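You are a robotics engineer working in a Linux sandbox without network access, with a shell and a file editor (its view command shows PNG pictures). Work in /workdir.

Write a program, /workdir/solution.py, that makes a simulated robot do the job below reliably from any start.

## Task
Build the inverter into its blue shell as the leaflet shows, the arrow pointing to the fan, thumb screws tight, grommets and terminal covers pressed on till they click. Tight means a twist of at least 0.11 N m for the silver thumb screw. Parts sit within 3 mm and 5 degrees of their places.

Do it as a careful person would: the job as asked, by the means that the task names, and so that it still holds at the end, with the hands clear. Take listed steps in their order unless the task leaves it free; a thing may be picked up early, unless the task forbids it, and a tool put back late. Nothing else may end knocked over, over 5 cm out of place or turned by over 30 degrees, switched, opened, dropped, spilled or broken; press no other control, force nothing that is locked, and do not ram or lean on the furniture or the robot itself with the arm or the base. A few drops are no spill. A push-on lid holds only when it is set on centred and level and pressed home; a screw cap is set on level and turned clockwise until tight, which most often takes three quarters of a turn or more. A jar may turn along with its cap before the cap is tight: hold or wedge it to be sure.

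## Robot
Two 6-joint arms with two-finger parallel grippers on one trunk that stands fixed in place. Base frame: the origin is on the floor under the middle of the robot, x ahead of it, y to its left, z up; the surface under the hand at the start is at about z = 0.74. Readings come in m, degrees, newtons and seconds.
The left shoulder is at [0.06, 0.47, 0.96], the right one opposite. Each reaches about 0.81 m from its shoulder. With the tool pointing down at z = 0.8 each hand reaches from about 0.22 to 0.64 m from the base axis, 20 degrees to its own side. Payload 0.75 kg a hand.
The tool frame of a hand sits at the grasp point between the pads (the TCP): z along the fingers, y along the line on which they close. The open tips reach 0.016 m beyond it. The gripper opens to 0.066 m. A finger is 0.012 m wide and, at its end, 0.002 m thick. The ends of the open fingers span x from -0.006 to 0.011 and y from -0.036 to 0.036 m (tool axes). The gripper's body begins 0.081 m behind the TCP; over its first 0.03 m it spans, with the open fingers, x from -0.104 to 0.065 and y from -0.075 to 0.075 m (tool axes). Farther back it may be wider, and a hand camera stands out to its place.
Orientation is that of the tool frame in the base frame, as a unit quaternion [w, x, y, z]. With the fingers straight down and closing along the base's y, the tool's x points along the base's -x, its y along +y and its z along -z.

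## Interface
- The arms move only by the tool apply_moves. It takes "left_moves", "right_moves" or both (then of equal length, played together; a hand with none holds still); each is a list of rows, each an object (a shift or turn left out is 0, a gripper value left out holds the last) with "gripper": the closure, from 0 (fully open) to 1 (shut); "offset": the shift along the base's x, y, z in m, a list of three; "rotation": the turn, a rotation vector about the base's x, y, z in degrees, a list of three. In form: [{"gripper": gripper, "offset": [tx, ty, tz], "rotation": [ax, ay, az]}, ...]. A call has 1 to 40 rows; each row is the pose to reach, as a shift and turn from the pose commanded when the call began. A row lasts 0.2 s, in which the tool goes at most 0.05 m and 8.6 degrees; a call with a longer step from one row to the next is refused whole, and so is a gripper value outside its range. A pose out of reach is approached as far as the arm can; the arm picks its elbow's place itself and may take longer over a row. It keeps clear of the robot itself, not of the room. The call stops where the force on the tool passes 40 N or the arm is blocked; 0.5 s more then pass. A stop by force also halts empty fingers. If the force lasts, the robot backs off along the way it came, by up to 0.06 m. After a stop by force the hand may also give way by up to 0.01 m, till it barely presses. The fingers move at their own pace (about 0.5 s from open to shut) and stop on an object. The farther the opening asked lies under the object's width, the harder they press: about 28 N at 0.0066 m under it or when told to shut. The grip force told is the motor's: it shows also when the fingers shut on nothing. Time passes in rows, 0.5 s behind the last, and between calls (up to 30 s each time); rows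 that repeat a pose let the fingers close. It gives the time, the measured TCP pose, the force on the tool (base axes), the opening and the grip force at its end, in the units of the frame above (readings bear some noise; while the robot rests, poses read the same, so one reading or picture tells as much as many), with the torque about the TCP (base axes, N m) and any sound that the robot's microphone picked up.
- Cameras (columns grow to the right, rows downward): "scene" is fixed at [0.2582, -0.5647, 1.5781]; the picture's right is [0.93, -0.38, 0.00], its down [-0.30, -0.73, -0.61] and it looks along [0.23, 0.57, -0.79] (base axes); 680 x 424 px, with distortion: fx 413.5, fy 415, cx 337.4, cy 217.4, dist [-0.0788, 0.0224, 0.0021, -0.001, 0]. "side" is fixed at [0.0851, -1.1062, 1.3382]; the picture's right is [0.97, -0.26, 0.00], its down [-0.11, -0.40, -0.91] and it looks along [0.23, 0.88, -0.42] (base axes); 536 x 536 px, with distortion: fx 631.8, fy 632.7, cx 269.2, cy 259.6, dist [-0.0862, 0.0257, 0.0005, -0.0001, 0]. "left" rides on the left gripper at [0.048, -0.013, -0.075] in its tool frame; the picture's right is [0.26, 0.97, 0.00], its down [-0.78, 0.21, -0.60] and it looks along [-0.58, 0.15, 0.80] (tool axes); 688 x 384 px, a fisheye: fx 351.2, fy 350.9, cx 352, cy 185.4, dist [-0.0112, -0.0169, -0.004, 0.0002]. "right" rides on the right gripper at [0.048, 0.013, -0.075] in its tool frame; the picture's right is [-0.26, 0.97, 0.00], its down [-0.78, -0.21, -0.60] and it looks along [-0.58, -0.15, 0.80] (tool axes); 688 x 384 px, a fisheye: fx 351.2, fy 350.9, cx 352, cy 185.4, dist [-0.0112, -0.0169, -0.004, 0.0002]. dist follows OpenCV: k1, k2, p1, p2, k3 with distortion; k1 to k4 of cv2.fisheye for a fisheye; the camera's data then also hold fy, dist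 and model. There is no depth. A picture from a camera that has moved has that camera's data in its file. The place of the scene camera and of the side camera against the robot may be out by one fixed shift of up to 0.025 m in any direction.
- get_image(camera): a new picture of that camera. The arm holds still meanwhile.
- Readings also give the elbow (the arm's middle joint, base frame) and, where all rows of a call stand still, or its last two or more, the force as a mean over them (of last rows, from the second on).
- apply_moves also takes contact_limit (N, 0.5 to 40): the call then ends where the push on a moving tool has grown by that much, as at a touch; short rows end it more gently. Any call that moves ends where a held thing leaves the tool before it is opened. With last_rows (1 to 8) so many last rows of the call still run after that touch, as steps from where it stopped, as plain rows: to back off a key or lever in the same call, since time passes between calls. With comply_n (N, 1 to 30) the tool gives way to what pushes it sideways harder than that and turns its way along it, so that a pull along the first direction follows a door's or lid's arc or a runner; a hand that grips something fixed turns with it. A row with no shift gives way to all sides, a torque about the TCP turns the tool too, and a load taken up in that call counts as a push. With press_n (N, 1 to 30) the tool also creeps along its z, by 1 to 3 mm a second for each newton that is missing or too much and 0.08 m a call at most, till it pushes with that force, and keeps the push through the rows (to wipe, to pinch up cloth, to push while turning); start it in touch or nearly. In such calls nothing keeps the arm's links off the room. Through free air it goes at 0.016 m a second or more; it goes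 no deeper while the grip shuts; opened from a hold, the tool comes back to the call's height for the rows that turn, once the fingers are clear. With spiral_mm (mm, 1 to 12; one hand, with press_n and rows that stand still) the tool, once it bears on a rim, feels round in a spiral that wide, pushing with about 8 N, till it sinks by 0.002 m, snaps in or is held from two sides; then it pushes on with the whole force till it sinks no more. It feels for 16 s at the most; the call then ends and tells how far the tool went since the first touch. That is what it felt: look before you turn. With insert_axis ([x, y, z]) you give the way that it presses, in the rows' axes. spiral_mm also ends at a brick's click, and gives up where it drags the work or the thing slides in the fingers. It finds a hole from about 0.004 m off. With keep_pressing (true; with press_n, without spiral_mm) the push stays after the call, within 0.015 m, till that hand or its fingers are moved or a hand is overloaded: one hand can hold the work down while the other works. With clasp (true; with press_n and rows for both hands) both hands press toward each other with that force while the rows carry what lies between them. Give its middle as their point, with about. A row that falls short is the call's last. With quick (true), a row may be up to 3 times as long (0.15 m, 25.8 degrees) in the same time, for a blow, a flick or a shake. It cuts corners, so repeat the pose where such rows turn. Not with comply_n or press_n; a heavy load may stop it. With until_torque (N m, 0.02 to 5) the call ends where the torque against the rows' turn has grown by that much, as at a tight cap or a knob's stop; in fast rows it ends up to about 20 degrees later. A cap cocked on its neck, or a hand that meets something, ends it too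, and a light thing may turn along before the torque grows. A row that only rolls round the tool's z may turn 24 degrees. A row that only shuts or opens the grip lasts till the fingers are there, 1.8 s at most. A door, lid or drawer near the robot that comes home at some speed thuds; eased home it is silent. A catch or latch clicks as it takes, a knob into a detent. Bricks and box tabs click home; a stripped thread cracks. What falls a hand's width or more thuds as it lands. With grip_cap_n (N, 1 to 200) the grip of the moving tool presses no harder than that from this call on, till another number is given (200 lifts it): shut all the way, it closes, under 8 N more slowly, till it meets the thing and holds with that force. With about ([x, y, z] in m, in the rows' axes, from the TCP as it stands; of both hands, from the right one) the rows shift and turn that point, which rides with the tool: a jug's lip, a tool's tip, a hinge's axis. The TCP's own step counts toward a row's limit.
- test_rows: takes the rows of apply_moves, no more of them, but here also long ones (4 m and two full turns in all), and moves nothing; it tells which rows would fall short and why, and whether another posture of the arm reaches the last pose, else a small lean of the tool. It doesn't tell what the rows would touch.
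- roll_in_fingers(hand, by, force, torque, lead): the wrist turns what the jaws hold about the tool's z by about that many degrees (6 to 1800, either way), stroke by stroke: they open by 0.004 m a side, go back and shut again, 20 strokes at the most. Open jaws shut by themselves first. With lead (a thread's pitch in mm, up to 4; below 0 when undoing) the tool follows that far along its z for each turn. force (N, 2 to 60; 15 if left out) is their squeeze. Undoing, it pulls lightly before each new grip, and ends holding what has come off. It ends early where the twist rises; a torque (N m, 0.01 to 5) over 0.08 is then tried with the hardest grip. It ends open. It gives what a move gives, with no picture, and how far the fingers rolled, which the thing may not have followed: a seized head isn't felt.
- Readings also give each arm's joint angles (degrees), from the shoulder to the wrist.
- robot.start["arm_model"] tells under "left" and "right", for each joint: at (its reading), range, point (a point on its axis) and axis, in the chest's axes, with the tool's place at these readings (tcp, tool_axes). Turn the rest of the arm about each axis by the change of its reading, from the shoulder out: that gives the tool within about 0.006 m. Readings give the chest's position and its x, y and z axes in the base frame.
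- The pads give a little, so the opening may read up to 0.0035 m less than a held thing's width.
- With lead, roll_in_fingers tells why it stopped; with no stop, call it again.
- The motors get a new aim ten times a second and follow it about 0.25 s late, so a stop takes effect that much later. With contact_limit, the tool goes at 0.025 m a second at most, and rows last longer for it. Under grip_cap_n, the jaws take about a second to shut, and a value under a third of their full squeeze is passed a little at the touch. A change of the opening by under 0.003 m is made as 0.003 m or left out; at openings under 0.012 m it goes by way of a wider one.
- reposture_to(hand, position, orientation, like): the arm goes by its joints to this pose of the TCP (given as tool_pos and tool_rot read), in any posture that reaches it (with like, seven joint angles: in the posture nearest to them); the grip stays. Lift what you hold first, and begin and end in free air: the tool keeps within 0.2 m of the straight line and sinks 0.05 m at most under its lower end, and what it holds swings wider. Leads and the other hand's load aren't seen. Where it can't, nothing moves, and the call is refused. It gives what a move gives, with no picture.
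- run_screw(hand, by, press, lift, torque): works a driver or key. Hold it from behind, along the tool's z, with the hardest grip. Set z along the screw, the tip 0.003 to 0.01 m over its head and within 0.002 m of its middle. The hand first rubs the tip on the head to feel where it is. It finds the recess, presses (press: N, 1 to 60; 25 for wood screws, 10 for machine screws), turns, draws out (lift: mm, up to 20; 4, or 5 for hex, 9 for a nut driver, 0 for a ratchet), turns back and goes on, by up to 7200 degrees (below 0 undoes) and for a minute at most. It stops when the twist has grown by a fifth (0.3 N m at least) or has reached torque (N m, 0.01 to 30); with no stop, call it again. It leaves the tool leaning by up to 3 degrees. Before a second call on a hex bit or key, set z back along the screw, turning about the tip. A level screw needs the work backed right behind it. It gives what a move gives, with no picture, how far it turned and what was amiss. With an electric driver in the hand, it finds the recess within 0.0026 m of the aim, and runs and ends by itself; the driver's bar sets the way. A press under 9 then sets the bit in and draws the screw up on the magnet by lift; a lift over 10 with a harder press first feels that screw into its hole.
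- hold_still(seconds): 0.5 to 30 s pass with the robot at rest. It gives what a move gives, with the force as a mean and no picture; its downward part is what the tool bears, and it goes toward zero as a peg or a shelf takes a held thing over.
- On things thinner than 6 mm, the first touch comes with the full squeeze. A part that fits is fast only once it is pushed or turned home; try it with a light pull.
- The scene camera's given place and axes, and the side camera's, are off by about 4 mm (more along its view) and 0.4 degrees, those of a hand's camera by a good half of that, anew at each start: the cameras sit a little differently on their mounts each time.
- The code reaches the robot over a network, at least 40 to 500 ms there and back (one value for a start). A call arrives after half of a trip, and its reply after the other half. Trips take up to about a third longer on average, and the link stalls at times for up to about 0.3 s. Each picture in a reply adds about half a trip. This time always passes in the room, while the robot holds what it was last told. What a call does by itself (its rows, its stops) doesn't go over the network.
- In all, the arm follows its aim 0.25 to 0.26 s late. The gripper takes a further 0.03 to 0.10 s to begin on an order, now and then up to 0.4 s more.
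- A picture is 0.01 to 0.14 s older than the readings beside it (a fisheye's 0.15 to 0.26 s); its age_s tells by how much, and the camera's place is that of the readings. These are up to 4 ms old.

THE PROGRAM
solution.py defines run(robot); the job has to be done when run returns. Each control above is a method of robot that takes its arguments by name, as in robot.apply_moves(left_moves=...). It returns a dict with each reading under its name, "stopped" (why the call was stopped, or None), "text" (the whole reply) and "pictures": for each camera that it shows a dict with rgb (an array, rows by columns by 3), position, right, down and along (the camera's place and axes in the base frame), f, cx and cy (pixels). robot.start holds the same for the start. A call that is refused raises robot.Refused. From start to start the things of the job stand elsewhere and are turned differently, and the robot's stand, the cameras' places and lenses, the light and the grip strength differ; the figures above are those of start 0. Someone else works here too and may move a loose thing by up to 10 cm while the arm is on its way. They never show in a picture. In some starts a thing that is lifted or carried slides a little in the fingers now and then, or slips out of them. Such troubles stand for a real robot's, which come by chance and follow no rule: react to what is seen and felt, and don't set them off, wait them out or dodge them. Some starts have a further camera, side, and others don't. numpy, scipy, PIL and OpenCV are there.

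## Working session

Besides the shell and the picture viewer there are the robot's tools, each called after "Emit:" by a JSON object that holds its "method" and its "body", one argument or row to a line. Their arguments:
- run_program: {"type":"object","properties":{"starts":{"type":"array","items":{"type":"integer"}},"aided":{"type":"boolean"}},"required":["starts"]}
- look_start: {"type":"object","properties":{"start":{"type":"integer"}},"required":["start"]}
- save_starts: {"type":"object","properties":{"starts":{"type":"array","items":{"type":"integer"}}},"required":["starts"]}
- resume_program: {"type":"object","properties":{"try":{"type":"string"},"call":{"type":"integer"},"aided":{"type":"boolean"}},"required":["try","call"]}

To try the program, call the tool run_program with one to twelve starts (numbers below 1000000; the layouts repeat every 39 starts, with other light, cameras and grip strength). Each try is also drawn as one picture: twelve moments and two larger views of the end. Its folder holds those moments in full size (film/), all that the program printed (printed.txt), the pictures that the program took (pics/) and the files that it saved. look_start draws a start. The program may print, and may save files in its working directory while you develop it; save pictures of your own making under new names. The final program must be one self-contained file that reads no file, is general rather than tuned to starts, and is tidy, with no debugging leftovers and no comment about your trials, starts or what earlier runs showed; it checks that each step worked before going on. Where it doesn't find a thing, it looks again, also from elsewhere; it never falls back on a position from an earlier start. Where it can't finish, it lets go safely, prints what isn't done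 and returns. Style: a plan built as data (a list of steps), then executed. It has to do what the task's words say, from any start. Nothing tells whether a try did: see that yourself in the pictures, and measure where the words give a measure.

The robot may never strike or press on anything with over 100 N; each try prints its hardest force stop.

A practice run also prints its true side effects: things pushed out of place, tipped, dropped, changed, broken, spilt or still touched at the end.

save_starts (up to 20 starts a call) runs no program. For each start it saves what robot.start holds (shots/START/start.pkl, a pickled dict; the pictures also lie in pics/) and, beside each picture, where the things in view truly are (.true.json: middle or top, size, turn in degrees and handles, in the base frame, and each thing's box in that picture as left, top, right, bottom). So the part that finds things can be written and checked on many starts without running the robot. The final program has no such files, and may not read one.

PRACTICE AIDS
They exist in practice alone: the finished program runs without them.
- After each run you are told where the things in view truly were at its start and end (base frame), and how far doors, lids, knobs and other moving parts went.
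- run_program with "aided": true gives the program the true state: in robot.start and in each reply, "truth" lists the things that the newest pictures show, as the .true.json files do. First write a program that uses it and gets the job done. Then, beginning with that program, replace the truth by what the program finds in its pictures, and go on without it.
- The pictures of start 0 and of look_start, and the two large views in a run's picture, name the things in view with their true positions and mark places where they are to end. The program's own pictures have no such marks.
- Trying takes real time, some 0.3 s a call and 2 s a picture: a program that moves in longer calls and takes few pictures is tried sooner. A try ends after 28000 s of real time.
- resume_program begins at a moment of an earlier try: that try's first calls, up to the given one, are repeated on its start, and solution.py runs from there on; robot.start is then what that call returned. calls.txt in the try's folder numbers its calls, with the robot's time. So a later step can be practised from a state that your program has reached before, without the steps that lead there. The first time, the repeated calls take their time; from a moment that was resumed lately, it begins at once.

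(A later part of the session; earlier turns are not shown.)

```bash
cd /workdir && cat src/j_find.py src/l_ways.py
```

```text
# ---------------------------------------------------------------- finding things in pictures

Match = namedtuple("Match", "score gain T rest level")  # level: how high over the bench the thing's support is
TELLING = ("yellow", "red", "copper", "brass")
BENCH_WIDTH = 1025  # mm; another table stands at its right


def by_height(scenery):
    """The corners of each solid of some scenery, the lowest first."""
    return sorted((apply(T, solid.corners) for shape, T in scenery for solid in shape.solids), key=lambda corners: corners[:, 2].max())


class Chart:
    """A grid on a level of the base frame, onto which pictures are laid as if seen from above.

    `ground` is how high over the bench the support of what is looked for lies.
    """

    def __init__(self, centre, half, step, ground=0.0):
        self.step, self.level, self.ground = step, centre[2], ground
        x, y = (c + step * np.arange(-round(h / step), round(h / step) + 1) for c, h in zip(centre, np.ones(2) * half))
        self.points = np.stack([*np.meshgrid(x, y, indexing="ij"), np.full((len(x), len(y)), centre[2])], -1).astype(np.float32)

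    def cells(self, points):
        return (points[..., :2] - self.points[0, 0, :2]) / self.step

    def lay(self, view, hidden=(), rim=3 * MM):
        """Where the grid falls in a picture, and what each cell is worth: less from afar, nothing where a `hidden` shape covers or shades it."""
        eye, uv, tops = view.T[:3, 3], view.project(self.points), np.full(self.points.shape[:2], -1, np.float32)
        height = eye[2] - self.level
        for corners in by_height(hidden):
            rays = np.vstack([corners, corners * (1, 1, 0) + TABLE * Z]) - eye
            self.fill(tops, eye - rays * height / np.minimum(rays[:, 2:], -0.03), corners[:, 2].max() - TABLE)
        free = cv2.dilate(tops, np.ones((2 * round(rim / self.step) + 1,) * 2)) < self.ground - MM
        return uv, np.float32(view.sample(view.clear, uv) * free * (height ** 2 / ((self.points - eye) ** 2).sum(axis=-1)) ** 2)

    def fill(self, image, points, value):
        cv2.fillConvexPoly(image, cv2.convexHull(self.cells(points)[:, ::-1].round().astype(np.int32)), value)

    def drape(self, scenery):
        """Raise the grid by the height of the scenery, where that is broad enough to bear a part."""
        heights, broad = np.zeros(self.points.shape[:2], np.float32), np.ones((1 + 2 * round(4 * MM / self.step),) * 2)
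        for corners in by_height(scenery):
            self.fill(heights, corners, corners[:, 2].max() - TABLE)
        self.ground = cv2.morphologyEx(cv2.morphologyEx(heights, cv2.MORPH_CLOSE, broad), cv2.MORPH_OPEN, broad)
        self.points[..., 2] += self.ground

    def blur(self, image, width):
        return cv2.GaussianBlur(image, (0, 0), width / self.step)

    def share(self, views, paint, hidden=()):
        """How much of each cell has a paint, over all pictures."""
        total = weight = np.float32(0)
        for view in views:
            uv, worth = self.lay(view, hidden)
            if worth.max() > 0.05:
                total, weight = total + worth * view.sample(view.shows(paint), uv) / 255, weight + worth
        return total / (weight + 0.05) + np.zeros(self.points.shape[:2], np.float32)

    def peaks(self, image, apart, count):
        """The places of the highest values."""
        image, found = image.copy(), []
        for _ in range(count):
            i, j = np.unravel_index(image.argmax(), image.shape)
            if image[i, j] > 0.05:
                found.append(self.points[i, j].astype(float))
                cv2.circle(image, (int(j), int(i)), round(apart / self.step), 0, -1)
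        return found


def evidence(view, paint, uv):
    """For (1) or against (-1) a paint at some pixels. Bare bench speaks against it most."""
    like, bench = (view.sample(view.shows(p), uv) / np.float32(255) for p in (paint, "bench"))
    return like - (1 - like) * (0.25 + 0.75 * bench)


def match(views, shape, rests, at, hidden=(), level=0.0):
    """The resting pose near a point in which a shape best explains the best few pictures, or None."""
    step = float(np.clip(shape.radius / 18, 0.8 * MM, 5 * MM))
    margin = round((0.45 * shape.radius + 4 * MM) / step)
    chart = Chart(at, 1.25 * shape.radius + margin * step, step, level)
    inner = (slice(margin, -margin),) * 2
    laid = [(view, *chart.lay(view, hidden, 0)) for view in views if norm(view.T[:3, 3] - at) < 0.45]
    laid = [(view.T[:3, 3], worth, {p: worth * evidence(view, p, uv) for p in set(shape.paints) - {"", "any"}})
            for view, uv, worth in sorted(laid, key=lambda one: -one[2][inner].sum())[:3]]
    points, best = chart.points[inner], None
    for rest in rests if laid else ():
        for T in spins(np.eye(4), rest.turns):
            T = shift(at[0], at[1], TABLE + level) @ T @ rest.T
            T[:2, 3] += at[:2] - apply(T, shape.middle)[:2]
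            gain, most = 0, 0
            for eye, worth, votes in laid:
                solid = shape.cast(apply(inv(T), eye), unit(points.reshape(-1, 3) - eye) @ T[:3, :3])[1]
                paints = shape.paints[solid].reshape(points.shape[:2])
                stencils = {p: np.float32(paints == p) * (3 if p in TELLING and p != shape.paints[0] else 1) for p in votes}
                own = sum(cv2.matchTemplate(votes[p], stencils[p], cv2.TM_CCORR) for p in votes)
                gain = gain + (own + 3 * cv2.dilate(own, np.ones((2 * round(1.6 * MM / step) + 1,) * 2))) / 4
                most = most + cv2.matchTemplate(worth + np.float32(0.05), sum(stencils.values()), cv2.TM_CCORR)
            i, j = np.unravel_index(gain.argmax(), gain.shape)
            if best is None or gain[i, j] * step ** 2 > best.gain:
                best = Match(gain[i, j] / most[i, j], gain[i, j] * step ** 2, shift((i - margin) * step, (j - margin) * step) @ T, rest, level)
    return best


def without_lines(image, length):
    """An image less the straight streaks in it that are at least so many cells long."""
    streaks, half = 0, length // 2
    for angle in np.radians(np.arange(0, 180, 12)):
        end = np.round(half * np.array([np.cos(angle), np.sin(angle)])).astype(int)
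        line = cv2.line(np.zeros((2 * half + 1,) * 2, np.uint8), (half - end).tolist(), (half + end).tolist(), 1)
        streaks = np.maximum(streaks, cv2.morphologyEx(image, cv2.MORPH_OPEN, line))
    return image - streaks


def search(views, kind, centre, half, hidden=(), count=1, supports=()):
    """The best matches for a kind of thing within an area, on the bench or else on top of `supports`; the best first."""
    size, height, found = kind.shape.radius, TABLE + apply(kind.rests[0].T, kind.shape.middle)[2], []
    chart = Chart(np.r_[centre[:2], height], half, np.clip(size / 8, 1.5 * MM, 6 * MM))
    chart.drape(supports)
    share = chart.blur(chart.share(views, kind.shape.paints[0], hidden) * (chart.ground > 0 if supports else 1), size / 8)
    if kind.small:
        share = without_lines(share, round(3.5 * size / chart.step))
    share = chart.blur(cv2.morphologyEx(share, cv2.MORPH_OPEN, np.ones((1 + round(7 * MM / chart.step),) * 2)), size / 3)
    crowded = kind in (FAN, OUTLET)
    spots = chart.peaks(share, (0.5 if crowded else 1.2) * size, count + 1 + 3 * (crowded or size < 0.04))
    matches = [match(views, kind.shape, kind.rests, spot, hidden, round(spot[2] - height, 4)) for spot in spots]
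    for one in sorted(filter(None, matches), key=lambda m: -m.gain * max(m.score, 0)):
        if all(norm((one.T - other.T)[:2, 3]) > 0.9 * size for other in found):
            found.append(one)
    return found


def largest_patch(mask):
    count, labels, stats, _ = cv2.connectedComponentsWithStats(np.uint8(mask))
    return labels == 1 + stats[1:, cv2.CC_STAT_AREA].argmax() if count > 1 else None


def find_bounds(views):
    """Where the bench ends, as a flat shape of what lies round it, and where the leaflet stands; each with its pose."""
    chart = Chart((0.52, 0, TABLE), (0.38, 0.75), 4 * MM)
    top = largest_patch(cv2.morphologyEx(np.uint8(chart.share(views, "bench") > 0.5), cv2.MORPH_OPEN, np.ones((4, 4))))
    if top is None:
        raise Trouble("the bench is not to be seen")
    x, y = (np.where(top, chart.points[..., k], np.nan) / MM for k in (0, 1))
    near = np.percentile(np.nanmin(x[:, top.any(axis=0)], axis=0), 25)
    rows = y[top.any(axis=1)][3:90]
    left = np.median(np.nanmax(rows, axis=1))
    right = max(np.percentile(np.nanmin(rows, axis=1), 8), left - BENCH_WIDTH)
    bounds = [(Shape([box(*sides, (-1, 0), "any") for sides in (
        ((0, near), (-900, 900)), ((0, 1000), (-900, right)), ((0, 1000), (left, 900)))], 20.0), shift(z=TABLE))]
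    paper = (chart.share(views, "paper", bounds) > 0.4) & (chart.points[..., 0] > near * MM + 0.3)
    paper = largest_patch(cv2.morphologyEx(np.uint8(paper), cv2.MORPH_CLOSE, np.ones((5, 5))))
    if paper is not None and paper.sum() > 100:
        corners = cv2.approxPolyDP(cv2.convexHull(chart.points[paper][:, :2].copy()), 0.012, True)[:, 0]
        sides = [(a, b) for a, b in zip(corners, np.roll(corners, -1, axis=0)) if abs(wrap(heading(b - a) + 90)) < 30]
        for a, b in sorted(sides, key=lambda side: -norm(side[1] - side[0]))[:1]:
            bounds.append((leaflet(), flat(*(a + b) / 2, heading(b - a) + 90)))
    return bounds


# ---------------------------------------------------------------- choosing grasps, and sites at which to change them

@dataclass(frozen=True)
class Entry:
    """The `heights` at which a part may catch on its way in, and how true its `lead` must be there (`slack`, in mm and degrees).

    It goes in freely to the height `depth`. `rubs` are the forces and reaches with which it may be worked free; after each, it may stop
    higher by `give`. A narrow `hole` is looked for on its own. For a `level` push, the other hand has to hold the case.
    """
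    heights: tuple
    hover: float
    lead: np.ndarray
    slack: tuple
    rubs: tuple = ((2, 1.5), (3.5, 2), (5, 2.5), (6.5, 3))
    hole: Face = None
    depth: float = -0.001
    give: float = 0.0004
    level: bool = False


Site = namedtuple("Site", "T fee host entry rest seat", defaults=[None])  # T: a part's pose there; fee: the cost of a stop there on the way
Leg = namedtuple("Leg", "thing arm grasp pick site place opener", defaults=[None])  # pick, place: the part's poses, spun to suit the grasp
FLAT_ENTRY = Entry((0.0,), 0.03, np.eye(4), (3, 3, 1.2, 1.5, 1.5, 8), rubs=())
RACK_ENTRY = Entry((0.013,), 0.025, np.eye(4), (0.6, 0.6, 1.2, 1.5, 1.5, 1.5))
TOPPLING = {SCREW: resting(55, 11.3, 24), PAD: resting(45, 8.5, 24),  # for a hand that cannot lay them quite as they rest
            **dict.fromkeys((FAN, OUTLET), resting(-9, 0.2, 24)._replace(lying=True))}


class Floor(Chart):
    """How much free bench there is round each spot."""

    def __init__(self, scenery):
        super().__init__((0.52, 0, TABLE), (0.42, 0.7), 2 * MM)
        free = np.pad(np.ones(np.subtract(self.points.shape[:2], 2), np.uint8), 1)
        for corners in by_height(scenery):
            self.fill(free, corners, 0)
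        self.room = cv2.distanceTransform(free, cv2.DIST_L2, 5) * self.step

    def clearance(self, shape, poses):
        """How far a shape keeps from all else in each of many poses."""
        found = []
        for some in np.array_split(poses, 1 + len(poses) // 1000):
            cells = self.cells(shape.footprint @ some[:, :2, :3].transpose(0, 2, 1) + some[:, None, :2, 3]) + 0.5
            found.append(self.room.ravel()[np.ravel_multi_index(cells.astype(int).T, self.room.shape, "clip")].min(axis=0))
        return np.concatenate(found)


def level_poses(xs, ys, yaws):
    poses = np.tile([flat(0, 0, yaw) for yaw in yaws], (len(xs), len(ys), 1, 1, 1))
    poses[..., 0, 3], poses[..., 1, 3] = xs[:, None, None], ys[:, None]
    return poses.reshape(-1, 4, 4)


def under(points, poses, margin):
    """Whether the case in each of many poses comes within a margin of each of some points."""
    x, y = np.moveaxis(np.abs((points[:, :2] - poses[:, None, :2, 3]) @ poses[:, :2, :2]) - margin, -1, 0)
    return (x < 0.118) & (y < 0.046) | (x < 0.095) & (y < 0.072 - margin / 3)


def in_the_way(cell, points, poses):
    """Whether the case in each of many poses would keep the hands from each of some points. Far off, they come in at a slant."""
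    ways = np.array([(arm.chain.shoulder - points) * (1, 1, 0) for arm in cell.arms])
    way = ways[np.linalg.norm(ways, axis=2).argmin(axis=0), np.arange(len(points))]
    slant = np.clip(np.linalg.norm(way, axis=1, keepdims=True) - 0.55, 0, 0.08) * unit(way)
    return under(points, poses, 0.033) | under(points + slant, poses, 0.033)


def reach_costs(cell, grasps, poses):
    """What it costs to work at each pose of a part, for each arm and each grasp."""
    if len(poses) > 1 and len(poses) * len(grasps) > 30000:
        return np.vstack([reach_costs(cell, grasps, some) for some in np.array_split(poses, 2)])
    tools = poses[..., None, :, :] @ np.array([g.T for g in grasps])
    tools[..., 2, 3] += 0.025
    leaning = (np.arccos(np.clip(-tools[..., 2, 2], -1, 1)) / 1.0) ** 2 + np.array([g.cost for g in grasps]) / 2
    return np.stack([effort(arm, tools, np.array([g.weight for g in grasps])) + leaning for arm in cell.arms], axis=-2)


def slant(grasp):
    """By how many degrees a grasp leans about its closing line; above zero, the camera comes over the part's top."""
    return round(np.degrees(np.arctan2(grasp.T[2, 0], -grasp.T[2, 2])))


def crowding(grasp, at, scenery, out=0.025 * Z, hover=0 * Z):
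    """The cost of what stands near the open hand on a part at a pose, and on its ways from there; infinite if it touches.

    The part leaves by `out`, and is brought by way of `hover`.
    """
    T, (jaws, body) = at @ grasp.T, hand(grasp.opening)
    least = 0.006
    for away in (0 * Z, out / 3, out, -0.008 * T[:3, 2], -0.02 * T[:3, 2], -0.04 * T[:3, 2]):
        least = room([jaws], pose(away) @ T, scenery, least)
        if least < 0.0005:
            return np.inf
    behind = min(room([body], pose(away) @ T, scenery, 0.012) for away in (0 * Z, -0.04 * T[:3, 2], hover))
    return np.inf if behind < 0 else ((0.006 - least) / 0.005) ** 2 + ((0.012 - behind) / 0.012) ** 2


def steadying(cell, arm, T, gap):
    """The cost and the grasp by which the other hand best holds the case by its fins while an arm's tool pushes from T.

    The hands' aims run ahead of them as they press, and the robot lets those not meet either.
    """
    at, best = cell.one(LOWER).pose, (np.inf, None)
    scenery = cell.scenery() + [(shape, T) for shape, _ in hand(gap)] + [(HAND_BODY, pose(0.035 * at[:3, 0]) @ T)]
    costs = reach_costs(cell, FIN_GRASPS, at)[cell.arms.index(arm.partner)]
    for k in np.argsort(costs):
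        if costs[k] < min(best[0], NEVER) and (cost := costs[k] + crowding(FIN_GRASPS[k], at, scenery)) < best[0]:
            best = cost, FIN_GRASPS[k]
    return best


def thrusting(cell, poses):
    """What it costs each arm to push along the level z of each of many poses. It does that most gently by turning its waist."""
    ways = [unit(np.cross(Z, poses[..., :3, 3] - arm.chain.shoulder)) for arm in cell.arms]
    return np.stack([(np.maximum(0, 0.8 - abs((way * poses[..., :3, 2]).sum(axis=-1))) / 0.25) ** 2 for way in ways], axis=-1)


def roomy(kind, seat):
    """Where the open hand must have room on a part that is built in. The liner is let go with the fingers nearly shut."""
    return shift(z=0.03) @ seat if kind is LINER else seat


def strewn(cell):
    """The small parts that lie about."""
    return [t for t in cell.things if t.kind.small and t.seat is None and not t.lost]


def rests_for(things, at_once):
    """How a part may be put down. The outlet end leans on its sockets. What is not upright, or has to go `at_once`, may be tipped over."""
    kind, upset = things[0].kind, any(t.rest and t.rest.T[2, 2] < 0.8 for t in things)
    if kind in (FAN, OUTLET):
        return [TOPPLING[kind], *kind.fallen[1:]] if upset else [kind.fallen[0]] * (kind is OUTLET)
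    tipped = (kind.small or kind is PAD) and (at_once or upset and kind is not SCREW)
    return kind.rests[:1] + [TOPPLING.get(kind, kind.rests[-1])] * tipped


def resting_sites(cell, things, at_once=False):
    """Where a part may be put down on the bench for a while. Small parts can be cleared away for a shell, unless it has to go `at_once`."""
    kind, sites = things[0].kind, []
    moving = cell.riders(things[0]) if len(things) == 1 else []
    clearable = strewn(cell) if kind in (LOWER, UPPER) and not at_once else []
    floor, points = Floor(cell.scenery(moving + clearable) + cell.bounds), np.reshape([t.middle for t in clearable], (-1, 3))
    for rest in rests_for(things, at_once):
        yaws = [0] if rest.turns == 1 else range(0, 360 if rest.lying else 360 // kind.sides, 30)
        apart = 0.035 if rest.lying else 0.025
        poses = level_poses(np.arange(0.225, 0.66, apart), np.arange(-0.4, 0.41, apart), yaws) @ rest.T
        fees = 2 + rest.lying * (1 + 6 * (at_once and kind is not SCREW)) + 3 * (kind is OUTLET) + 8 * (rest is TOPPLING.get(kind)) + 4 * under(points, poses, 0.025).sum(axis=1)
        sites += [Site(T, fee + max(0, 1 - free / 0.05), cell.bench, FLAT_ENTRY, rest)
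                  for T, fee, free in zip(poses, fees, floor.clearance(kind.shape, poses)) if free > 0.012]
    return sites


class Relay:
    """The ways by which the hands may get one of some like parts from where it lies to other sites, in one leg or more.

    `cost` has a row for each pose at each site, the parts' own sites first, and a column for each arm and grasp.
    """

    def __init__(self, cell, things, sites, slants=(-90, 90), grasps=None):
        self.cell, self.things, self.kind = cell, things, things[0].kind
        sunk = [min(0, headroom([(t.shape, np.eye(4))], t.pose)) for t in things]
        self.sites = [Site(shift(z=-z) @ t.pose, np.inf, None, None, t.rest) for t, z in zip(things, sunk)] + sites
        self.grasps, self.vetted = grasps or self.kind.grasps, set()
        like = {lying: self.kind.alike(np.eye(4), lying) for lying in (False, True)}
        poses = [site.T @ like[bool(site.rest and site.rest.lying)] for site in self.sites]
        counts = [len(p) for p in poses]
        self.poses, self.first = np.vstack(poses), np.cumsum([0] + counts[:-1])
        self.site = np.repeat(np.arange(len(counts)), counts)
        self.fees = np.array([site.fee for site in self.sites])
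        cost = reach_costs(cell, self.grasps, self.poses)
        for k, grasp in enumerate(self.grasps):
            corners = apply(grasp.T, np.vstack([shape.hull for shape, _ in hand(grasp.opening)]))
            cost[(self.poses[:, 2, :3] @ corners.T).min(axis=1) + self.poses[:, 2, 3] < TABLE - 0.0006, :, k] = np.inf
            if not slants[0] <= slant(grasp) <= slants[1]:
                cost[np.repeat([site.rest is None for site in self.sites], counts), :, k] = np.inf
        self.cost, self.openers = cost, {}
        if self.kind in (FAN, OUTLET):
            self.allow_retilt()

    def allow_retilt(self):
        """An end may be taken with another tilt, the `opener`, than that with which it is put in."""
        for k in range(len(self.grasps)):
            self.vet(0, k)
        taking = self.cost[0].copy()
        for side, (k, grasp) in itertools.product((0, 1), enumerate(self.grasps)):
            costs = taking[side] + [3 + abs(slant(g) - slant(grasp)) / 50 if g.T[1, 1] * grasp.T[1, 1] > 0.5 else np.inf for g in self.grasps]
            if costs.min() < taking[side, k]:
                self.cost[0, side, k], self.openers[0, side, k] = costs.min(), self.grasps[costs.argmin()]

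    def vet(self, row, k):
        """Count in what stands in the way of a grasp at a row's pose. Tells whether that had not been done yet.

        The pad, and what lies close to the robot's deck, get the benefit of the doubt about their places, at a price.
        """
        if (row, k) in self.vetted:
            return False
        self.vetted.add((row, k))
        index, at = self.site[row], self.poses[row]
        site, thing = self.sites[index], self.things[min(index, len(self.things) - 1)]
        scenery = self.cell.scenery(self.cell.riders(thing) if site.host is None or len(self.things) == 1 else ())
        at, out = (roomy(self.kind, at), at[:3, 2]) if site.rest is None else (shift(z=0.002) @ at, Z)
        hover = site.entry.heights[0] + site.entry.hover if site.entry else 0
        tool, spare = self.poses[row] @ self.grasps[k].T, 0.003 * (self.grasps is self.kind.grasps)
        stops = np.array([pose(-spare * out) @ tool, tool @ shift(z=-0.04), pose(max(hover, self.kind.rise) * out) @ tool])
        self.cost[row, :, k] += [np.inf if np.isnan(arm.joints_for_all(stops)).any() else 0 for arm in self.cell.arms]
        crowded = crowding(self.grasps[k], at, scenery, self.kind.rise * out, hover * out)
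        if np.isinf(crowded) and site.host is None and site.rest and (self.kind is PAD or at[0, 3] < 0.28):
            raised = shift(z=site.rest.rise * MM * (self.kind is PAD)) @ at
            crowded = 6 + crowding(self.grasps[k], raised, scenery[:-1] + [(DECK, shift(x=-0.008))], self.kind.rise * out)
        self.cost[row, :, k] += crowded
        for side in np.flatnonzero(np.isfinite(self.cost[row, :, k])) if site.entry and site.entry.level else ():
            held = steadying(self.cell, self.cell.arms[side], tool, self.grasps[k].opening)[0]
            self.cost[row, side, k] += held / 2 + thrusting(self.cell, at)[side]
        return True

    def spread(self):
        """The least costs of getting a part to each row and into each grasp, and whence it comes in each case."""
        cost = self.cost.reshape(len(self.poses), -1)
        at = np.where(np.arange(len(self.sites)) < len(self.things), 0.0, np.inf)
        for _ in range(4):
            taking = at[self.site, None] + cost
            source, held = taking.argmin(axis=0), taking.min(axis=0)
            leaving = held + cost
            column, arrived = leaving.argmin(axis=1), leaving.min(axis=1)
            at = np.minimum(at, np.minimum.reduceat(arrived, self.first) + self.fees)
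        return arrived, column, held, source

    def holds(self, vetted):
        """What it costs to have a part in each arm's hand in each grasp."""
        for row, k in np.argwhere(np.isfinite(self.cost[self.site < len(self.things)]).any(axis=1)) if vetted else ():
            self.vet(row, k)
        return self.spread()[2].reshape(2, -1)

    def way(self, prices):
        """The cost and the legs of the best way to a site, given a price for ending at each."""
        prices = np.r_[np.full(len(self.things), np.inf), prices][self.site]
        for _ in range(1500):
            arrived, column, _, source = self.spread()
            row = (arrived + prices).argmin()
            total, legs = (arrived + prices)[row], []
            while np.isfinite(total) and (not legs or self.site[legs[0][0]] >= len(self.things)):
                if legs:
                    rows = np.flatnonzero(self.site == self.site[legs[0][0]])
                    row = rows[arrived[rows].argmin()]
                legs.insert(0, (source[column[row]], row, *divmod(column[row], len(self.grasps))))
            if not any([self.vet(row, k) for start, end, _, k in legs for row in (start, end)]):
                return total, [Leg(self.things[self.site[legs[0][0]]], self.cell.arms[arm], self.grasps[k], self.poses[start],
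                                   self.sites[self.site[end]], self.poses[end], self.openers.get((start, arm, k)))
                               for start, end, arm, k in legs]
        return np.inf, []

    def outlets(self, arm):
        """The legs by which an arm may put down the part that it holds: the easiest one for each sort of site."""
        side, away = self.cell.arms.index(arm), np.linalg.norm((self.poses - self.poses[0])[:, :2, 3], axis=1)
        prices = self.fees[self.site] + away / 0.15 + in_the_way(self.cell, self.poses[:, :3, 3], self.cell.one(LOWER).pose[None])[0]
        while np.isfinite(total := self.cost[:, side, 0] + prices).any():
            row = total.argmin()
            site = self.sites[self.site[row]]
            if not self.vet(row, 0):
                yield Leg(self.things[0], arm, self.grasps[0], self.poses[0], site, self.poses[row])
                prices[np.array([other.rest is site.rest for other in self.sites])[self.site]] = np.inf
```

```bash
cd /workdir && cat src/h_arm.py; cat exp/hook.py; ls runs | tail -15
```

```text
# ---------------------------------------------------------------- driving an arm

STIFFNESS = np.array([2.4, 4.6, 4.0, 0.7, 2.3, 0.15])  # N m for each degree
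JUMP = np.array([0.18, 0.2, 0.3, 0.25, 0.45, 0.35])  # degrees by which each joint slips as it breaks free
CHANCE = np.random.default_rng(0)


class Arm:
    """One arm. `q` is where its joints are read, `aim` where they were told to go, `tool` where the fingers truly are."""

    def __init__(self, robot, side, belief):
        self.robot, self.side, self.chain = robot, side, Chain(side)
        self.joints = Joints(belief, self.chain, np.delete(robot.start[side + "_joint angles"], 2))
        self.tool = Frame(belief, self.joints, np.eye(4), doubt(0.8, 0.3))
        self.clicked = self.busy = False
        self.read(robot.start)
        mount = inv(self.chain.forward(self.q)) @ View(robot.start["pictures"][side]).T
        self.camera = Frame(belief, self.tool, mount, doubt([2.5, 2.5, 4.0], 0.25))
        self.aim, self.aim_known = self.q.copy(), False
        self.bias, self.drag = np.zeros(6), np.zeros(6)
        self.load = self.leg = self.partner = self.view = None
        self.greys, self.spoilt, self.clockwise = [], [], self.chain.sense * np.eye(6)[5]

    @property
    def q(self):
        return self.joints.q

    def read(self, reply):
        self.reply = reply
        self.clicked |= any(line.startswith("heard") and ("snap" in line or "click" in line) for line in reply["text"].splitlines())
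        self.gap = reply[self.side + "_finger_gap"] / MM
        self.force, self.moment = (np.array(reply[self.side + key]) for key in ("_contact_force", "_moment"))
        w, x, y, z = reply[self.side + "_tool_rot"]
        self.note(pose(reply[self.side + "_tool_pos"], Rotation.from_quat([x, y, z, w]).as_matrix()),
                  np.delete(reply[self.side + "_joint angles"], 2))

    def note(self, T, q):
        """Take in the tool's pose as read. What the offsets leave unexplained fades as the posture changes."""
        for _ in range(2):
            J = self.chain.jacobian(q) / np.array([1e-4] * 3 + [1e-3] * 3)[:, None]
            now = self.chain.forward(q)
            miss = np.r_[(T - now)[:3, 3] / 1e-4, now[:3, :3] @ twist(inv(now) @ T)[3:] / 1e-3]
            q = q + np.linalg.solve(J.T @ J + np.eye(6) / 0.1 ** 2, J.T @ miss)
        moved = norm((q - self.q) * (1, 1, 1, 0.5, 0.5, 0.3))
        kept = np.exp(-moved / 40)
        self.tool.T = untwist(kept * twist(self.tool.T))
        self.tool.loosen((1 - kept ** 2) * doubt(0.9, 0.35) + min(1.0, moved) * doubt(0.12, 0.05), kept)
        self.joints.q = q

    def joints_for_all(self, poses):
        """The readings at which the fingers truly have each of these poses; NaN where they cannot."""
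        return self.chain.inverse(poses @ inv(self.tool.T)) - self.joints.offset

    def joints_for(self, T):
        q = self.joints_for_all(T)
        return None if np.isnan(q[0]) else q

    def reach(self, T):
        q = self.joints_for(T)
        if q is None:
            raise Trouble("a place is out of the %s arm's reach" % self.side)
        return q

    def pose_at(self, q):
        return self.chain.forward(q + self.joints.offset) @ self.tool.T

    # ---- moving

    def lead(self, q, strain):
        """The aim that holds joints at q against weight, with a share of each one's friction (-1 to 1) taken up."""
        sag, friction = lag(self.chain, q)
        return q - sag - self.bias + (friction + self.drag) * strain

    def aims_for(self, path):
        """The aims that take the joints along a path, and leave them at its end with no strain."""
        aims, q, strain = [], self.q, np.zeros(6)
        for goal in path:
            strain, q = np.clip(strain + (goal - q) / 0.1, -1, 1), goal
            aims.append(self.lead(goal, strain))
        return aims + [aims[-1], self.lead(q, 0)]

    def rows_for(self, aims):
        first, rows = self.chain.forward(self.aim), []
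        for T in map(self.chain.forward, aims):
            rows.append({"offset": (T - first)[:3, 3].tolist(), "rotation": np.degrees(twist(T @ inv(first))[3:]).tolist()})
        return rows

    def play(self, aims, gap=None, **options):
        """Send joint aims as rows, splitting those that are too long. The fingers close at once, and open only on arrival."""
        steps = []
        for a, b in zip([self.aim] + list(aims), aims):
            metres, degrees = gap_between(self.chain.forward(a), self.chain.forward(b))
            rolling = self.aim_known and not (a - b)[:5].any()
            rows = abs(a - b)[5] / 22.0 if rolling else max(metres / 0.046, degrees / 8.0, abs(a - b)[5] / 12.0)
            steps += list(np.linspace(a, b, 2 + int(rows))[1:])
        while steps:
            now, steps = steps[:40], steps[40:]
            rows = self.rows_for(now)
            if gap is not None and (gap < self.gap or not steps):
                for row in rows if gap < self.gap else rows[-5:]:
                    row["gripper"] = float(np.clip(1 - gap / FINGER_TRAVEL, 0, 1))
            self.read(self.robot.apply_moves(**{self.side + "_moves": rows}, **options))
            self.aim = np.array(now[-1])
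            hitch = self.reply["stopped"] or "hand out of reach" in self.reply["text"] and "kept back by the robot's own limits"
            if hitch:
                for arm in (self, self.partner) if self.reply["stopped"] else (self,):
                    arm.read(self.reply)
                    arm.lose_aim()
                if self.load and "left the tool" in hitch:
                    self.drop()
                raise Stopped("the %s hand was %s" % (self.side, hitch))

    def lose_aim(self):
        """The robot has set the aim by itself; it can only be guessed until the next absolute order."""
        self.aim, self.aim_known = self.lead(self.q, 0), False

    def regain_aim(self):
        """An absolute order is refused while the hands are very close; then this one first backs off towards its shoulder."""
        if not self.aim_known:
            try:
                self.swing_to(self.q)
            except self.robot.Refused:
                away = 0.03 * (unit((self.chain.shoulder - self.tool.pose[:3, 3]) * (1, 1, 0)) + Z)
                self.read(self.robot.apply_moves(**{self.side + "_moves": [{"offset": (k * away).tolist()} for k in (1, 2, 2)]}))
                self.swing_to(self.q)

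    def relax(self):
        """Stay here, and press on nothing."""
        self.play([self.lead(self.q, 0)] * 2)

    def unload(self):
        self.load, self.busy, self.bias, self.drag = None, False, np.zeros(6), np.zeros(6)

    def drop(self):
        """Give the load up for lost."""
        self.load.lose()
        self.unload()
        self.grip(self.leg.grasp.opening)

    @property
    def touches(self):
        """Whether something bears the hand up. Of the force's parts, only the vertical one is told well enough."""
        return self.force[2] > 7

    def steer(self, path, gap=None, free=True):
        """Take the joints along a path. In free air, what they fall short by is allowed for from then on."""
        start = self.q
        self.play(self.aims_for(path), gap)
        miss, late = self.q - path[-1], path[-1] - ([start] + list(path))[len(path) // 2]
        if free and np.abs(miss).max() > 4:
            self.aim_known, self.bias = False, np.zeros(6)
            raise Stopped("the %s hand has not got where it was sent" % self.side)
        if free and not self.touches:
            sure = (np.abs(late) > 0.3) & (late * (path[-1] - start) > 0)
            self.bias += np.where(sure, np.where(np.abs(miss) > 0.4, 0.8, 0.35) * miss, 0)

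    def line(self, goal, pace=0.025):
        """Joints along the straight line to a pose, slowing towards its end."""
        start = self.tool.pose
        metres, degrees = gap_between(start, goal)
        whole = left = max(metres, degrees * 4 * MM, 0.1 * MM)
        path = []
        while left > 0:
            left = max(0.0, left - np.clip(0.45 * left, 0.8 * MM, pace))
            path.append(self.reach(blend(start, goal, 1 - left / whole)))
        return path

    def glide(self, goal, gap=None, pace=0.025, free=True):
        self.steer(self.line(goal, pace), gap, free)

    def draw_back(self, distance):
        self.glide(self.tool.pose @ shift(z=-distance), pace=0.012, free=False)

    def leverage(self, spot):
        """The twist of a frame on the tool for each degree of each joint, and the degrees that take it a metre along its z.

        One joint alone keeps it truest. A second one joins in only where the first would lead it too far aside.
        """
        J = adjoint(inv(self.tool.T @ spot)) @ self.joints.slope()[:, self.joints.slot]
        way = np.eye(6)[max((0, 1, 2, 4), key=lambda j: abs(unit(J[:3, j])[2]))]
        if abs(unit(J[:3] @ way)[2]) < 0.8:
            pairs = (J[:3] * np.isin(range(6), pair) for pair in itertools.combinations(range(5), 2))
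            way = max((np.linalg.solve(A.T @ A + MM ** 2 * np.eye(6), A[2]) for A in pairs), key=J[2].dot)
        return J, way / (J[2] @ way)

    def nudge(self, step):
        """Move joints by a little, and learn from how far they got."""
        goal, way = self.q + step, np.sign(step)
        count = int(np.clip(np.abs(step).max() / 0.25, 1, 5))
        self.play([self.lead(q, way) for q in np.linspace(self.q, goal, count + 1)[1:]] + [self.lead(goal, way), self.lead(goal, 0)])
        miss = np.clip(self.q - goal, -1, 1) * np.abs(way) * (not self.touches)
        self.bias += 0.35 * miss
        self.drag = np.clip(self.drag - 0.25 * miss * way, -0.15, 0.8)

    def settle(self, goal, spot, slack, short=0.0, tries=10):
        """Bring a frame on the tool to `short` above its goal, on the arc by which `advance` goes there.

        `slack` is the miss that will do, in mm and degrees. Joints slip by jumps, so this takes some tries.
        Returns the miss that is left, in units of the slack.
        """
        scale = np.r_[np.array(slack[:3]) * MM, np.radians(slack[3:])]
        for k in range(tries + 1):
            J, way = self.leverage(spot)
            slide = np.eye(6) - np.outer(J @ way * (1, 1, 0, 1, 1, 1), np.eye(6)[2]) * (short > 0)
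            miss = (slide @ twist(inv(self.tool.pose @ spot) @ goal) + (0, 0, short, 0, 0, 0)) / scale
            if np.abs(miss).max() < 1 + 0.1 * k or k == tries or self.touches:
                return np.abs(miss).max()
            J = slide @ J / scale[:, None]
            moving = CHANCE.random((3000, 6)) < 0.5
            A = J * moving[:, None]
            steps = np.linalg.solve(A.transpose(0, 2, 1) @ A + 0.3 * np.eye(6), (miss @ A)[..., None])[..., 0]
            steps += moving * CHANCE.normal(size=steps.shape) * JUMP * CHANCE.random((len(steps), 1))
            steps[np.abs(steps) < 0.7 * JUMP] = 0
            cost = ((miss - steps @ J.T) ** 2).sum(axis=1) + (steps != 0) @ (0.2 * JUMP * np.linalg.norm(J, axis=0)) ** 2
            self.nudge(steps[np.argmin(cost + 0.3 * (steps ** 2).sum(axis=1) + 1e3 * ~steps.any(axis=1))])

    def advance(self, spot, distance):
        """Move a frame on the tool a little way down its z."""
        self.play(self.aims_for(np.linspace(self.q, self.q - self.leverage(spot)[1] * distance, 4)[1:]))

    def swing_to(self, q):
        """Go to joints through free air by an absolute order, after which the aim is known."""
        aim = self.lead(q, np.clip((q - self.q) / 0.5, -1, 1))
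        T = self.chain.forward(aim)
        x, y, z, w = Rotation.from_matrix(T[:3, :3]).as_quat()
        self.read(self.robot.reposture_to(hand=self.side, position=T[:3, 3].tolist(), orientation=[w, x, y, z],
                                          like=np.insert(aim, 2, 0).tolist()))
        self.aim, self.aim_known = aim, True

    def grip(self, gap, **options):
        """Open or shut the fingers to a gap in mm."""
        self.play([self.aim] * 2, gap, **options)

    def yielding(self, force, point):
        """By how many degrees the aims must lead the joints for a force (base axes) at a point of the tool (tool axes)."""
        J = np.degrees(self.chain.jacobian(self.q + self.joints.offset))
        return J.T @ np.r_[force, np.cross(self.tool.pose[:3, :3] @ point, force)] / STIFFNESS

    def tremor(self, spot, reach, rows):
        """Changes of the aims that shake a frame on the tool by `reach`, and end in a rest.

        Only the pitch is stiff enough to keep a part sliding; meanwhile the rolls sweep it sideways.
        """
        lever, beats = np.linalg.norm(self.leverage(spot)[0][:3], axis=0), 2 * np.pi * (np.arange(rows) + 0.5)
        waves = np.c_[np.zeros((rows, 3)), np.sin(beats / rows) * (min(reach / lever[3], 1.5) + 0.3),
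                      np.sign(np.sin(beats / 4)) * (reach / lever[4] + 0.5), np.sin(beats / 8)]
        return np.pad(waves, ((1, 2), (0, 0)))

    def rub(self, goal, spot, force, reach):
        """Press a frame on the tool down its z and rub it about, so that it slips in where it has caught."""
        q, down = self.reach(goal), -(goal @ spot)[:3, 2]
        strain = np.clip((self.reach(pose(0.01 * down) @ goal) - q) / 0.4, -1, 1) * (1, 1, 1, 0, 0, 0)
        self.play(self.lead(q, strain) + self.yielding(force * down, spot[:3, 3]) + self.tremor(spot, reach, 16))

    # ---- seeing

    def take(self, picture):
        """A picture of this hand's camera, placed as well as is known, with the fingers masked."""
        view = self.view = View(picture, self.greys)
        view.arm, view.reply, view.q, view.fingers = self, self.reply, self.q, fingers(round(self.gap * 2) / 2)
        view.frame, view.T = self.camera, self.camera.pose
        width, height = view.size
        rays = view.rays(np.stack(np.meshgrid(np.arange(1, width, 3), np.arange(1, height, 3)), -1))
        own = self.camera.T
        hidden = (view.fingers.cast(own[:3, 3], rays @ own[:3, :3].T)[1] >= 0) | (rays[:, 2] < 0.5)
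        hidden = cv2.resize(hidden.reshape((height + 1) // 3, -1).astype(np.uint8), (width, height), interpolation=cv2.INTER_NEAREST)
        view.clear = 1 - cv2.dilate(hidden, np.ones((5, 5), np.uint8))
        return view

    def picture(self):
        return self.robot.get_image(camera=self.side)["pictures"][self.side]

    def sight_fingers(self, picture):
        """Find how the camera sits on the hand from the open fingers in its picture. Tells whether they were seen."""
        view = View(picture)
        view.frame = self.camera
        return measure(view, self.tool, fingers(round(self.gap * 2) / 2), floor=doubt(0.1, 0.1), least=0.3)[1]
import pickle,time as _time,traceback,glob,sys
np.set_printoptions(linewidth=200,precision=1,suppress=True)
SIX=np.array([1e3,1e3,1e3,57.3,57.3,57.3])
NOTE=['']; COUNT=[0]; LOG=open('log.txt','w'); CALLS={'n':0,'t':0,'truth':[]}; KEEP=True; CELL=[None]
def say(*a): print(*a,file=LOG); LOG.flush()
def note(*a): NOTE[0]=' '.join(str(x) for x in a); say(f'== t={CALLS["t"]:.0f} c={CALLS["n"]} cpu={_time.process_time():.0f}',NOTE[0])
def short(t): return {'lower shell':'low','upper shell':'up','circuit board':'board','thermal pad':'pad','fan end':'fan','outlet end':'out','grommet':'gro','thumb screw':'scr','red cover':'red','black cover':'blk'}.get(t.name,t.name)+(str(CELL[0].all(t.kind).index(t)) if t.kind.count>1 else '')
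def true_near(t):
    key=t.name.split()[-1] if t.kind in(BOARD,PAD,SCREW,RED_COVER,BLACK_COVER) else t.name.split()[0]
    c=[x for x in CALLS['truth'] if key in x['name']]
    if not c: return ''
    x=min(c,key=lambda x:norm(np.array(x['centre'])-t.middle)); return f"true{(np.array(x['centre'])*1e3).round()} y{x['yaw']} t{x['tilt']}"
def true_off(t):
    key=t.name.split()[-1] if t.kind in(BOARD,PAD,SCREW,RED_COVER,BLACK_COVER) else t.name.split()[0]
    c=[x for x in CALLS['truth'] if key in x['name']]; L=[x for x in CALLS['truth'] if 'lower' in x['name']]
    if not c or not L or t.seat is None: return true_near(t)
    x=min(c,key=lambda x:norm(np.array(x['centre'])-t.middle)); L=L[0]
    d=apply(turn(Z,-L['yaw']),np.subtract(x['centre'],L['centre']))+LOWER.shape.middle-apply(t.seat,t.shape.middle)
    return f"TRUEOFF{d*1e3} y{(x['yaw']-L['yaw']+45)%90-45:.0f} t{x['tilt']}"
def where(t): return f'{short(t)}{(t.middle*1e3).round()} y{heading(t.pose[:3,0]):.0f} t{angle_between(t.pose[:3,2],Z):.0f}' if not t.lost else short(t)+' lost'
class Spy:
    def __init__(s,robot): s.r=robot; s.start=robot.start; s.Refused=robot.Refused
    def __getattr__(s,name):
        def call(**k):
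            try: r=getattr(s.r,name)(**k)
            except s.Refused as e: say('   !! REFUSED',name,e); CALLS['n']+=1; raise
            CALLS['n']+=1; CALLS['t']=r.get('time',CALLS['t'])
            if CALLS['t']>LIMIT: raise SystemError('time limit')
            if name=='get_image': CALLS['truth']=r.get('truth',[])
            extra=[l for l in r['text'].split('\n') if l and not l.startswith(('time','left_','right_','left joints','right joints','chest','stops so far','truth'))]
            if extra and name!='get_image': say('   !!',r.get('time'),' | '.join(extra)[:300])
            return r
        return call
def _overlay(view,items,scale=1.5):
    im=cv2.resize((255*(view.rgb[:,:,::-1]/255.)**.75).astype(np.uint8),None,fx=scale,fy=scale,interpolation=cv2.INTER_CUBIC)
    for shape,T,col in items:
        Tc=inv(view.T)@T; P=apply(Tc,shape.samples[shape.outline(inv(Tc)[:3,3]),:3]); uv=((view.pixels(P[P[:,2]>.01])+.5)*scale).astype(int)
        uv=uv[(uv>=0).all(1)&(uv<im.shape[1::-1]).all(1)]; im[uv[:,1],uv[:,0]]=col
    return im
def around(owner,name):
    def deco(f):
        old=getattr(owner,name) if owner else globals()[name]
        new=lambda *a,**k: f(old,*a,**k)
        setattr(owner,name,new) if owner else globals().__setitem__(name,new)
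    return deco
@around(Cell,'observe')
def _(old,self,arm,*a,**k):
    before={t:t.pose for t in self.things}; tool=arm.tool.pose
    v=old(self,arm,*a,**k); COUNT[0]+=1; v.n=COUNT[0]
    def mv(t): return norm((apply(inv(arm.tool.pose)@t.pose,t.shape.middle)-apply(inv(tool)@before[t],t.shape.middle)))*1e3
    say(f' o{COUNT[0]} {arm.side[0]} '+' '.join(f'{short(t)}:{f.cover:.2f}/{mv(t):.1f}' for t,f in v.fits.items())+' | '+' '.join(f'{short(t)}:{f.cover:.2f}({f.seen})' for t,f in v.missed.items() if f.seen>12))
    pickle.dump(dict(T=v.T,M=arm.camera.T,gap=arm.gap,side=arm.side,things=[(t.name,t.pose) for t in self.things],fits=[self.things.index(t) for t in v.fits],missed=[self.things.index(t) for t in v.missed],note=NOTE[0],time=CALLS['t'],tool=arm.tool.pose,load=arm.load and self.things.index(arm.load),pic=CALLS['pic'],greys=arm.greys,truth=CALLS['truth'],bounds=[([o.corners*1e3 for o in sh.solids],T) for sh,T in self.bounds]),open(f'o{COUNT[0]:03d}.pkl','wb'))
    return v
@around(Arm,'take')
def _(old,self,picture): CALLS['pic']=dict(picture,rgb=cv2.imencode('.png',picture['rgb'],[16,1])[1]); return old(self,picture)
N=[0]; NUD=open('nudges.txt','w'); STE=open('steers.txt','w')
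@around(Arm,'settle')
def _(old,self,goal,spot,*a,**k):
    N[0]=0; r=old(self,goal,spot,*a,**k); say(f' s n={N[0]} left={r:.2f}',-twist(inv(self.tool.pose@spot)@goal)*SIX); return r
@around(Arm,'nudge')
def _(old,self,step):
    q=self.q; old(self,step); N[0]+=1; NUD.write(' '.join(f'{x:.3f}' for x in np.r_[N[0],step,self.q-q,self.bias,self.drag])+'\n'); NUD.flush()
@around(Arm,'steer')
def _(old,self,path,gap=None,free=True):
    q=self.q; b=self.bias.copy(); d=self.drag.copy(); old(self,path,gap,free); late=path[-1]-([q]+list(path))[len(path)//2]
    if free: STE.write(self.side+' '+(short(self.load) if self.load else '-')+' '+' '.join(f'{x:.3f}' for x in np.r_[path[-1],late,self.q-path[-1],b,d])+'\n'); STE.flush()
def _trouble(self,*a):
    Exception.__init__(self,*a); say('   TROUBLE',a,'@',' < '.join(f.name for f in traceback.extract_stack()[-2:-14:-1] if f.name not in('_','<lambda>')))
Trouble.__init__=_trouble
@around(None,'search')
def _(old,views,kind,*a):
    r=old(views,kind,*a); say('  search',kind.name,' '.join(f'{m.score:.2f}/{m.gain*1e6:.0f}@{m.T[0,3]:.3f},{m.T[1,3]:.3f}' for m in r)); return r
@around(None,'inspect')
def _(old,cell,thing,kind,spot,level):
    note('inspect',thing.name,spot*1e3,level); old(cell,thing,kind,spot,level); say('  ->',where(thing),true_near(thing))
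@around(None,'oriented')
def _(old,views,thing,T):
    say('  match',thing.name,round(sys._getframe(2).f_locals['found'].score,2)); return old(views,thing,T)
@around(None,'locate_case')
def _(old,cell):
    c=cell.one(LOWER); w=where(c); old(cell); say('  located',w,'->',where(c),true_near(c))
@around(Cell,'measure_in')
def _(old,self,view,things,*a):
    old(self,view,things,*a)
    if sys._getframe(2).f_code.co_name=='inspect': say('  fit',[round(f.cover,2) for f in view.fits.values()],[round(f.cover,2) for f in view.missed.values()])
@around(None,'close_in')
def _(old,cell,leg):
    a=leg.arm; note('take',where(leg.thing),a.side,'tilt',slant(leg.grasp),'w',leg.grasp.width,'q',a.joints_for(leg.pick@leg.grasp.T)); old(cell,leg)
    say('  shut',f'{a.gap:.1f}',twist(inv(leg.thing.pose@leg.grasp.T@TIPS)@a.tool.pose@TIPS)*SIX,where(leg.thing),true_near(leg.thing))
@around(None,'lift')
def _(old,cell,leg):
    old(cell,leg); say('  inhand',f'{leg.arm.gap:.1f}',twist(leg.grasp.T@leg.thing.T)*SIX)
@around(Berth,'approach')
def _(old,self):
    note('bring',short(self.thing),'to','seat' if self.site.seat is not None else 'bench' if self.host is self.cell.bench else 'strip',(self.host.pose@self.place)[:3,3]*1e3,'q',self.arm.joints_for(self.goal(0))); old(self)
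def _state(b,tag): say(f'  {tag}',b.off*SIX,'F',b.arm.force,f'gap {b.arm.gap:.1f}')
@around(Berth,'aim')
def _(old,self):
    p=self.place; old(self); t=self.thing
    say('  aim',twist(inv(p)@self.place)[:2]*1e3,'inhand',twist(self.arm.leg.grasp.T@t.T)*SIX,where(t),true_near(t))
@around(Berth,'enter')
def _(old,self,h): old(self,h); _state(self,f'entered {h}')
@around(Berth,'sink')
def _(old,self,h): r=old(self,h); _state(self,f'sunk {r}'); return r
@around(None,'press')
def _(old,b,home,point,most,*a):
    arm=b.arm; play=arm.play; row=[]
    def spy(*a,**k):
        try: play(*a,**k)
        finally: row.append(f'{arm.force@b.axis:.0f}/{norm(arm.force):.0f}:{1e3*b.axis@(apply(arm.tool.pose,point)-apply(home,point)):.1f}')
    arm.play=spy
    try: return old(b,home,point,most,*a)
    finally: del arm.play; say('  press',most,' '.join(row),b.clicked)
@around(None,'poke')
def _(old,b): note('poke',short(b.thing)); old(b)
@around(Berth,'seen')
def _(old,self):
    r=old(self); say('  result',short(self.thing),r,self.off*SIX,true_off(self.thing)); return r
@around(None,'wind')
def _(old,arm,angle,*a):
    q5=arm.q[5]; T0=arm.tool.pose; r=old(arm,angle,*a); say(f'  wind {angle:.0f}',r,f'got {abs(arm.q[5]-q5):.0f} gap {arm.gap:.1f} moved',(arm.tool.pose-T0)[:3,3]*1e3); return r
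@around(None,'bears_twist')
def _(old,arm): r=old(arm); say('  bears',r); return r
@around(None,'review')
def _(old,cell,thing):
    if thing.berth: note('review',short(thing)); old(cell,thing)
@around(None,'retilt')
def _(old,cell,leg): note('retilt',slant(leg.opener),'->',slant(leg.grasp)); old(cell,leg)
@around(None,'put_back')
def _(old,cell,arm): note('put back',short(arm.load),twist(arm.leg.grasp.T@arm.load.T)*SIX); old(cell,arm)
@around(None,'take_head')
def _(old,b,angle): r=old(b,angle); say('  head',b.off[:3]*1e3,true_off(b.thing)); return r
@around(Berth,'rub')
def _(old,self,*a): h=self.off[2]*1e3; old(self,*a); _state(self,f'rub {a[0]} from {h:.1f}')
@around(None,'slide')
def _(old,cell,move):
    note('slide to',move.leg.place[:2,3],round(heading(move.leg.place[:3,0])),len(move.sweep)); old(cell,move); say('  slid',where(move.leg.thing),true_near(move.leg.thing))
@around(None,'seek')
def _(old,cell,thing): note('seek',short(thing)); r=old(cell,thing); say('  sought',where(thing),true_near(thing)); return r
# ---- checkpoints
def _names():
    K=[k for k in globals().values() if isinstance(k,Kind)]; return {k.name:k for k in K},[s for st in PLAN for s in st.seats]
def checkpoint(cell):
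    K,seats=_names(); F=cell.belief.frames
    if any(a.load for a in cell.arms): return
    d=dict(P=cell.belief.P,bounds=[([o.corners*1e3 for o in sh.solids],T,sh.spacing*1e3) for sh,T in cell.bounds],count=COUNT[0],skip=MINE,n=CALLS['n'],time=CALLS['t'],
      frames=[(f.T,F.index(f.parent) if f.parent else None) for f in F],
      things=[(t.name,next((i for i,r in enumerate([*t.kind.rests,*t.kind.fallen]) if r is t.rest),None),next((i for i,s in enumerate(seats) if s is t.seat),None),t.watched,t.haunts) for t in cell.things],
      arms=[(a.joints.offset,a.q,a.aim,a.aim_known,a.bias,a.drag,a.greys) for a in cell.arms])
    pickle.dump(d,open(f'ck{CALLS["n"]:04d}.pkl','wb')); say('CHECKPOINT',CALLS['n'],CALLS['t'])
def restore(cell,d):
    K,seats=_names()
    for name,r,s,w,ls in d['things']:
        t=cell.add(K[name]); t.rest=None if r is None else [*t.kind.rests,*t.kind.fallen][r]; t.seat=None if s is None else seats[s]; t.watched=w; t.haunts=ls
    F=cell.belief.frames
    for f,(T,p) in zip(F,d['frames']): f.T=T; f.parent=None if p is None else F[p]
    for a,x in zip(cell.arms,d['arms']): a.joints.offset,a.joints.q,a.aim,a.aim_known,a.bias,a.drag,a.greys=x
    up=cell.one(UPPER)
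    if up.seat is not None: up.T=up.seat@shift(x=twist(inv(up.seat)@up.T)[0]); up.watched=False; cell.one(LOWER).shape=joined([cell.one(LOWER),up])
    cell.belief.P=d['P']; cell.bounds=[(Shape([Solid(o,'any') for o in sh],sp),T) for sh,T,sp in d['bounds']]; COUNT[0]=d['count']; CALLS['n']=d['n']
@around(None,'stand_case')
def _(old,cell,*a): checkpoint(cell); note('plan'); old(cell,*a)
@around(None,'fetch')
def _(old,cell,step): checkpoint(cell); return old(cell,step)
RESUME=[None]
@around(None,'calibrate')
def _(old,cell):
    CELL[0]=cell
    if not RESUME[0]: old(cell)
@around(None,'survey')
def _(old,cell):
    if RESUME[0]: return restore(cell,RESUME[0])
    old(cell); note('surveyed',' '.join(where(t) for t in cell.things))
SKIP=eval(open('/workdir/exp/skip.txt').read())
@around(None,'carry_out')
def _(old,cell,stances,steps):
    name=steps[0].kind.name
    if name in MINE: return
    if name+'/2' in MINE: steps[0].seats=steps[0].seats[1:3]; steps[0].__dict__.pop('fitting',None)
    TROUBLES[0]=0
    try: old(cell,stances,steps)
    except (Trouble,Enough,cell.robot.Refused) as e: print('FAILED',name,e); say('FAILED',name,e); TROUBLES[0]=-9; clear_away(cell)
    say('STEP',name,f'{CALLS["t"]:.0f}')
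class Enough(Exception): pass
TROUBLES=[0]
@around(None,'clear_away')
def _(old,cell):
    TROUBLES[0]+=1
    if TROUBLES[0]>5 and sys._getframe(2).f_code.co_name=='carry_out': raise Enough('enough')
    old(cell)
_print=print
def print(*a,**k):
    if k or not str(a[0]).startswith(('Done','Trying')): _print(*a,**k)
MINE=[]; LIMIT=4600
@around(None,'run')
def _(old,robot):
    if robot.start['time']>0:
        for f in sorted(glob.glob('/workdir/runs/*/ck*.pkl'))[::-1]:
            d=pickle.load(open(f,'rb'))
            if all(np.abs(np.delete(robot.start[s+'_joint angles'],2)-x[1]).max()<.6 for s,x in zip(('left','right'),d['arms'])) and abs(d['time']-robot.start['time'])<3: RESUME[0]=d; say('resumed',f); break
        else: print('no checkpoint',robot.start['time']); return
        robot.start['pictures']=pickle.load(open('/workdir/shots/0/start.pkl','rb'))['pictures']
    else:
        for s,names in SKIP.items():
            if norm(np.subtract(pickle.load(open(f'/workdir/shots/{s}/start.pkl','rb'))['left_tool_pos'],robot.start['left_tool_pos']))<1e-3: MINE.extend(names)
    if RESUME[0]: MINE.extend(RESUME[0].get('skip',[]))
    try:
        old(Spy(robot)); CALLS['truth']=robot.get_image(camera='scene').get('truth',[])
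        for t in CELL[0].things:
            if t.seat is not None: say('FINAL',short(t),true_off(t))
    except Exception: say(traceback.format_exc()); print(traceback.format_exc()[-300:])
    import resource; note('end rss',resource.getrusage(0).ru_maxrss//1024)
@around(None,'find_bore')
def _(old,view,hole,expected):
    r=old(view,hole,expected); e=apply(inv(hole),view.T[:3,3]); say('  bore',r[:2]*1e3,'expected',apply(inv(hole),expected)[:2]*1e3,f'a{angle_between(e,Z):.0f} d{norm(e)*1e3:.0f}'); return r
@around(Berth,'touch_down')
def _(old,self):
    T=self.thing.T; old(self); say('  touch',twist(inv(T)@self.thing.T)[:3]*1e3,where(self.thing),true_near(self.thing))
056_start206
056_start222
057_start206
058_start235
058_start238
058_start239
058_start241
058_start244
058_start248
058_start251
058_start254
058_start257
058_start259
058_start263
058_start271
```

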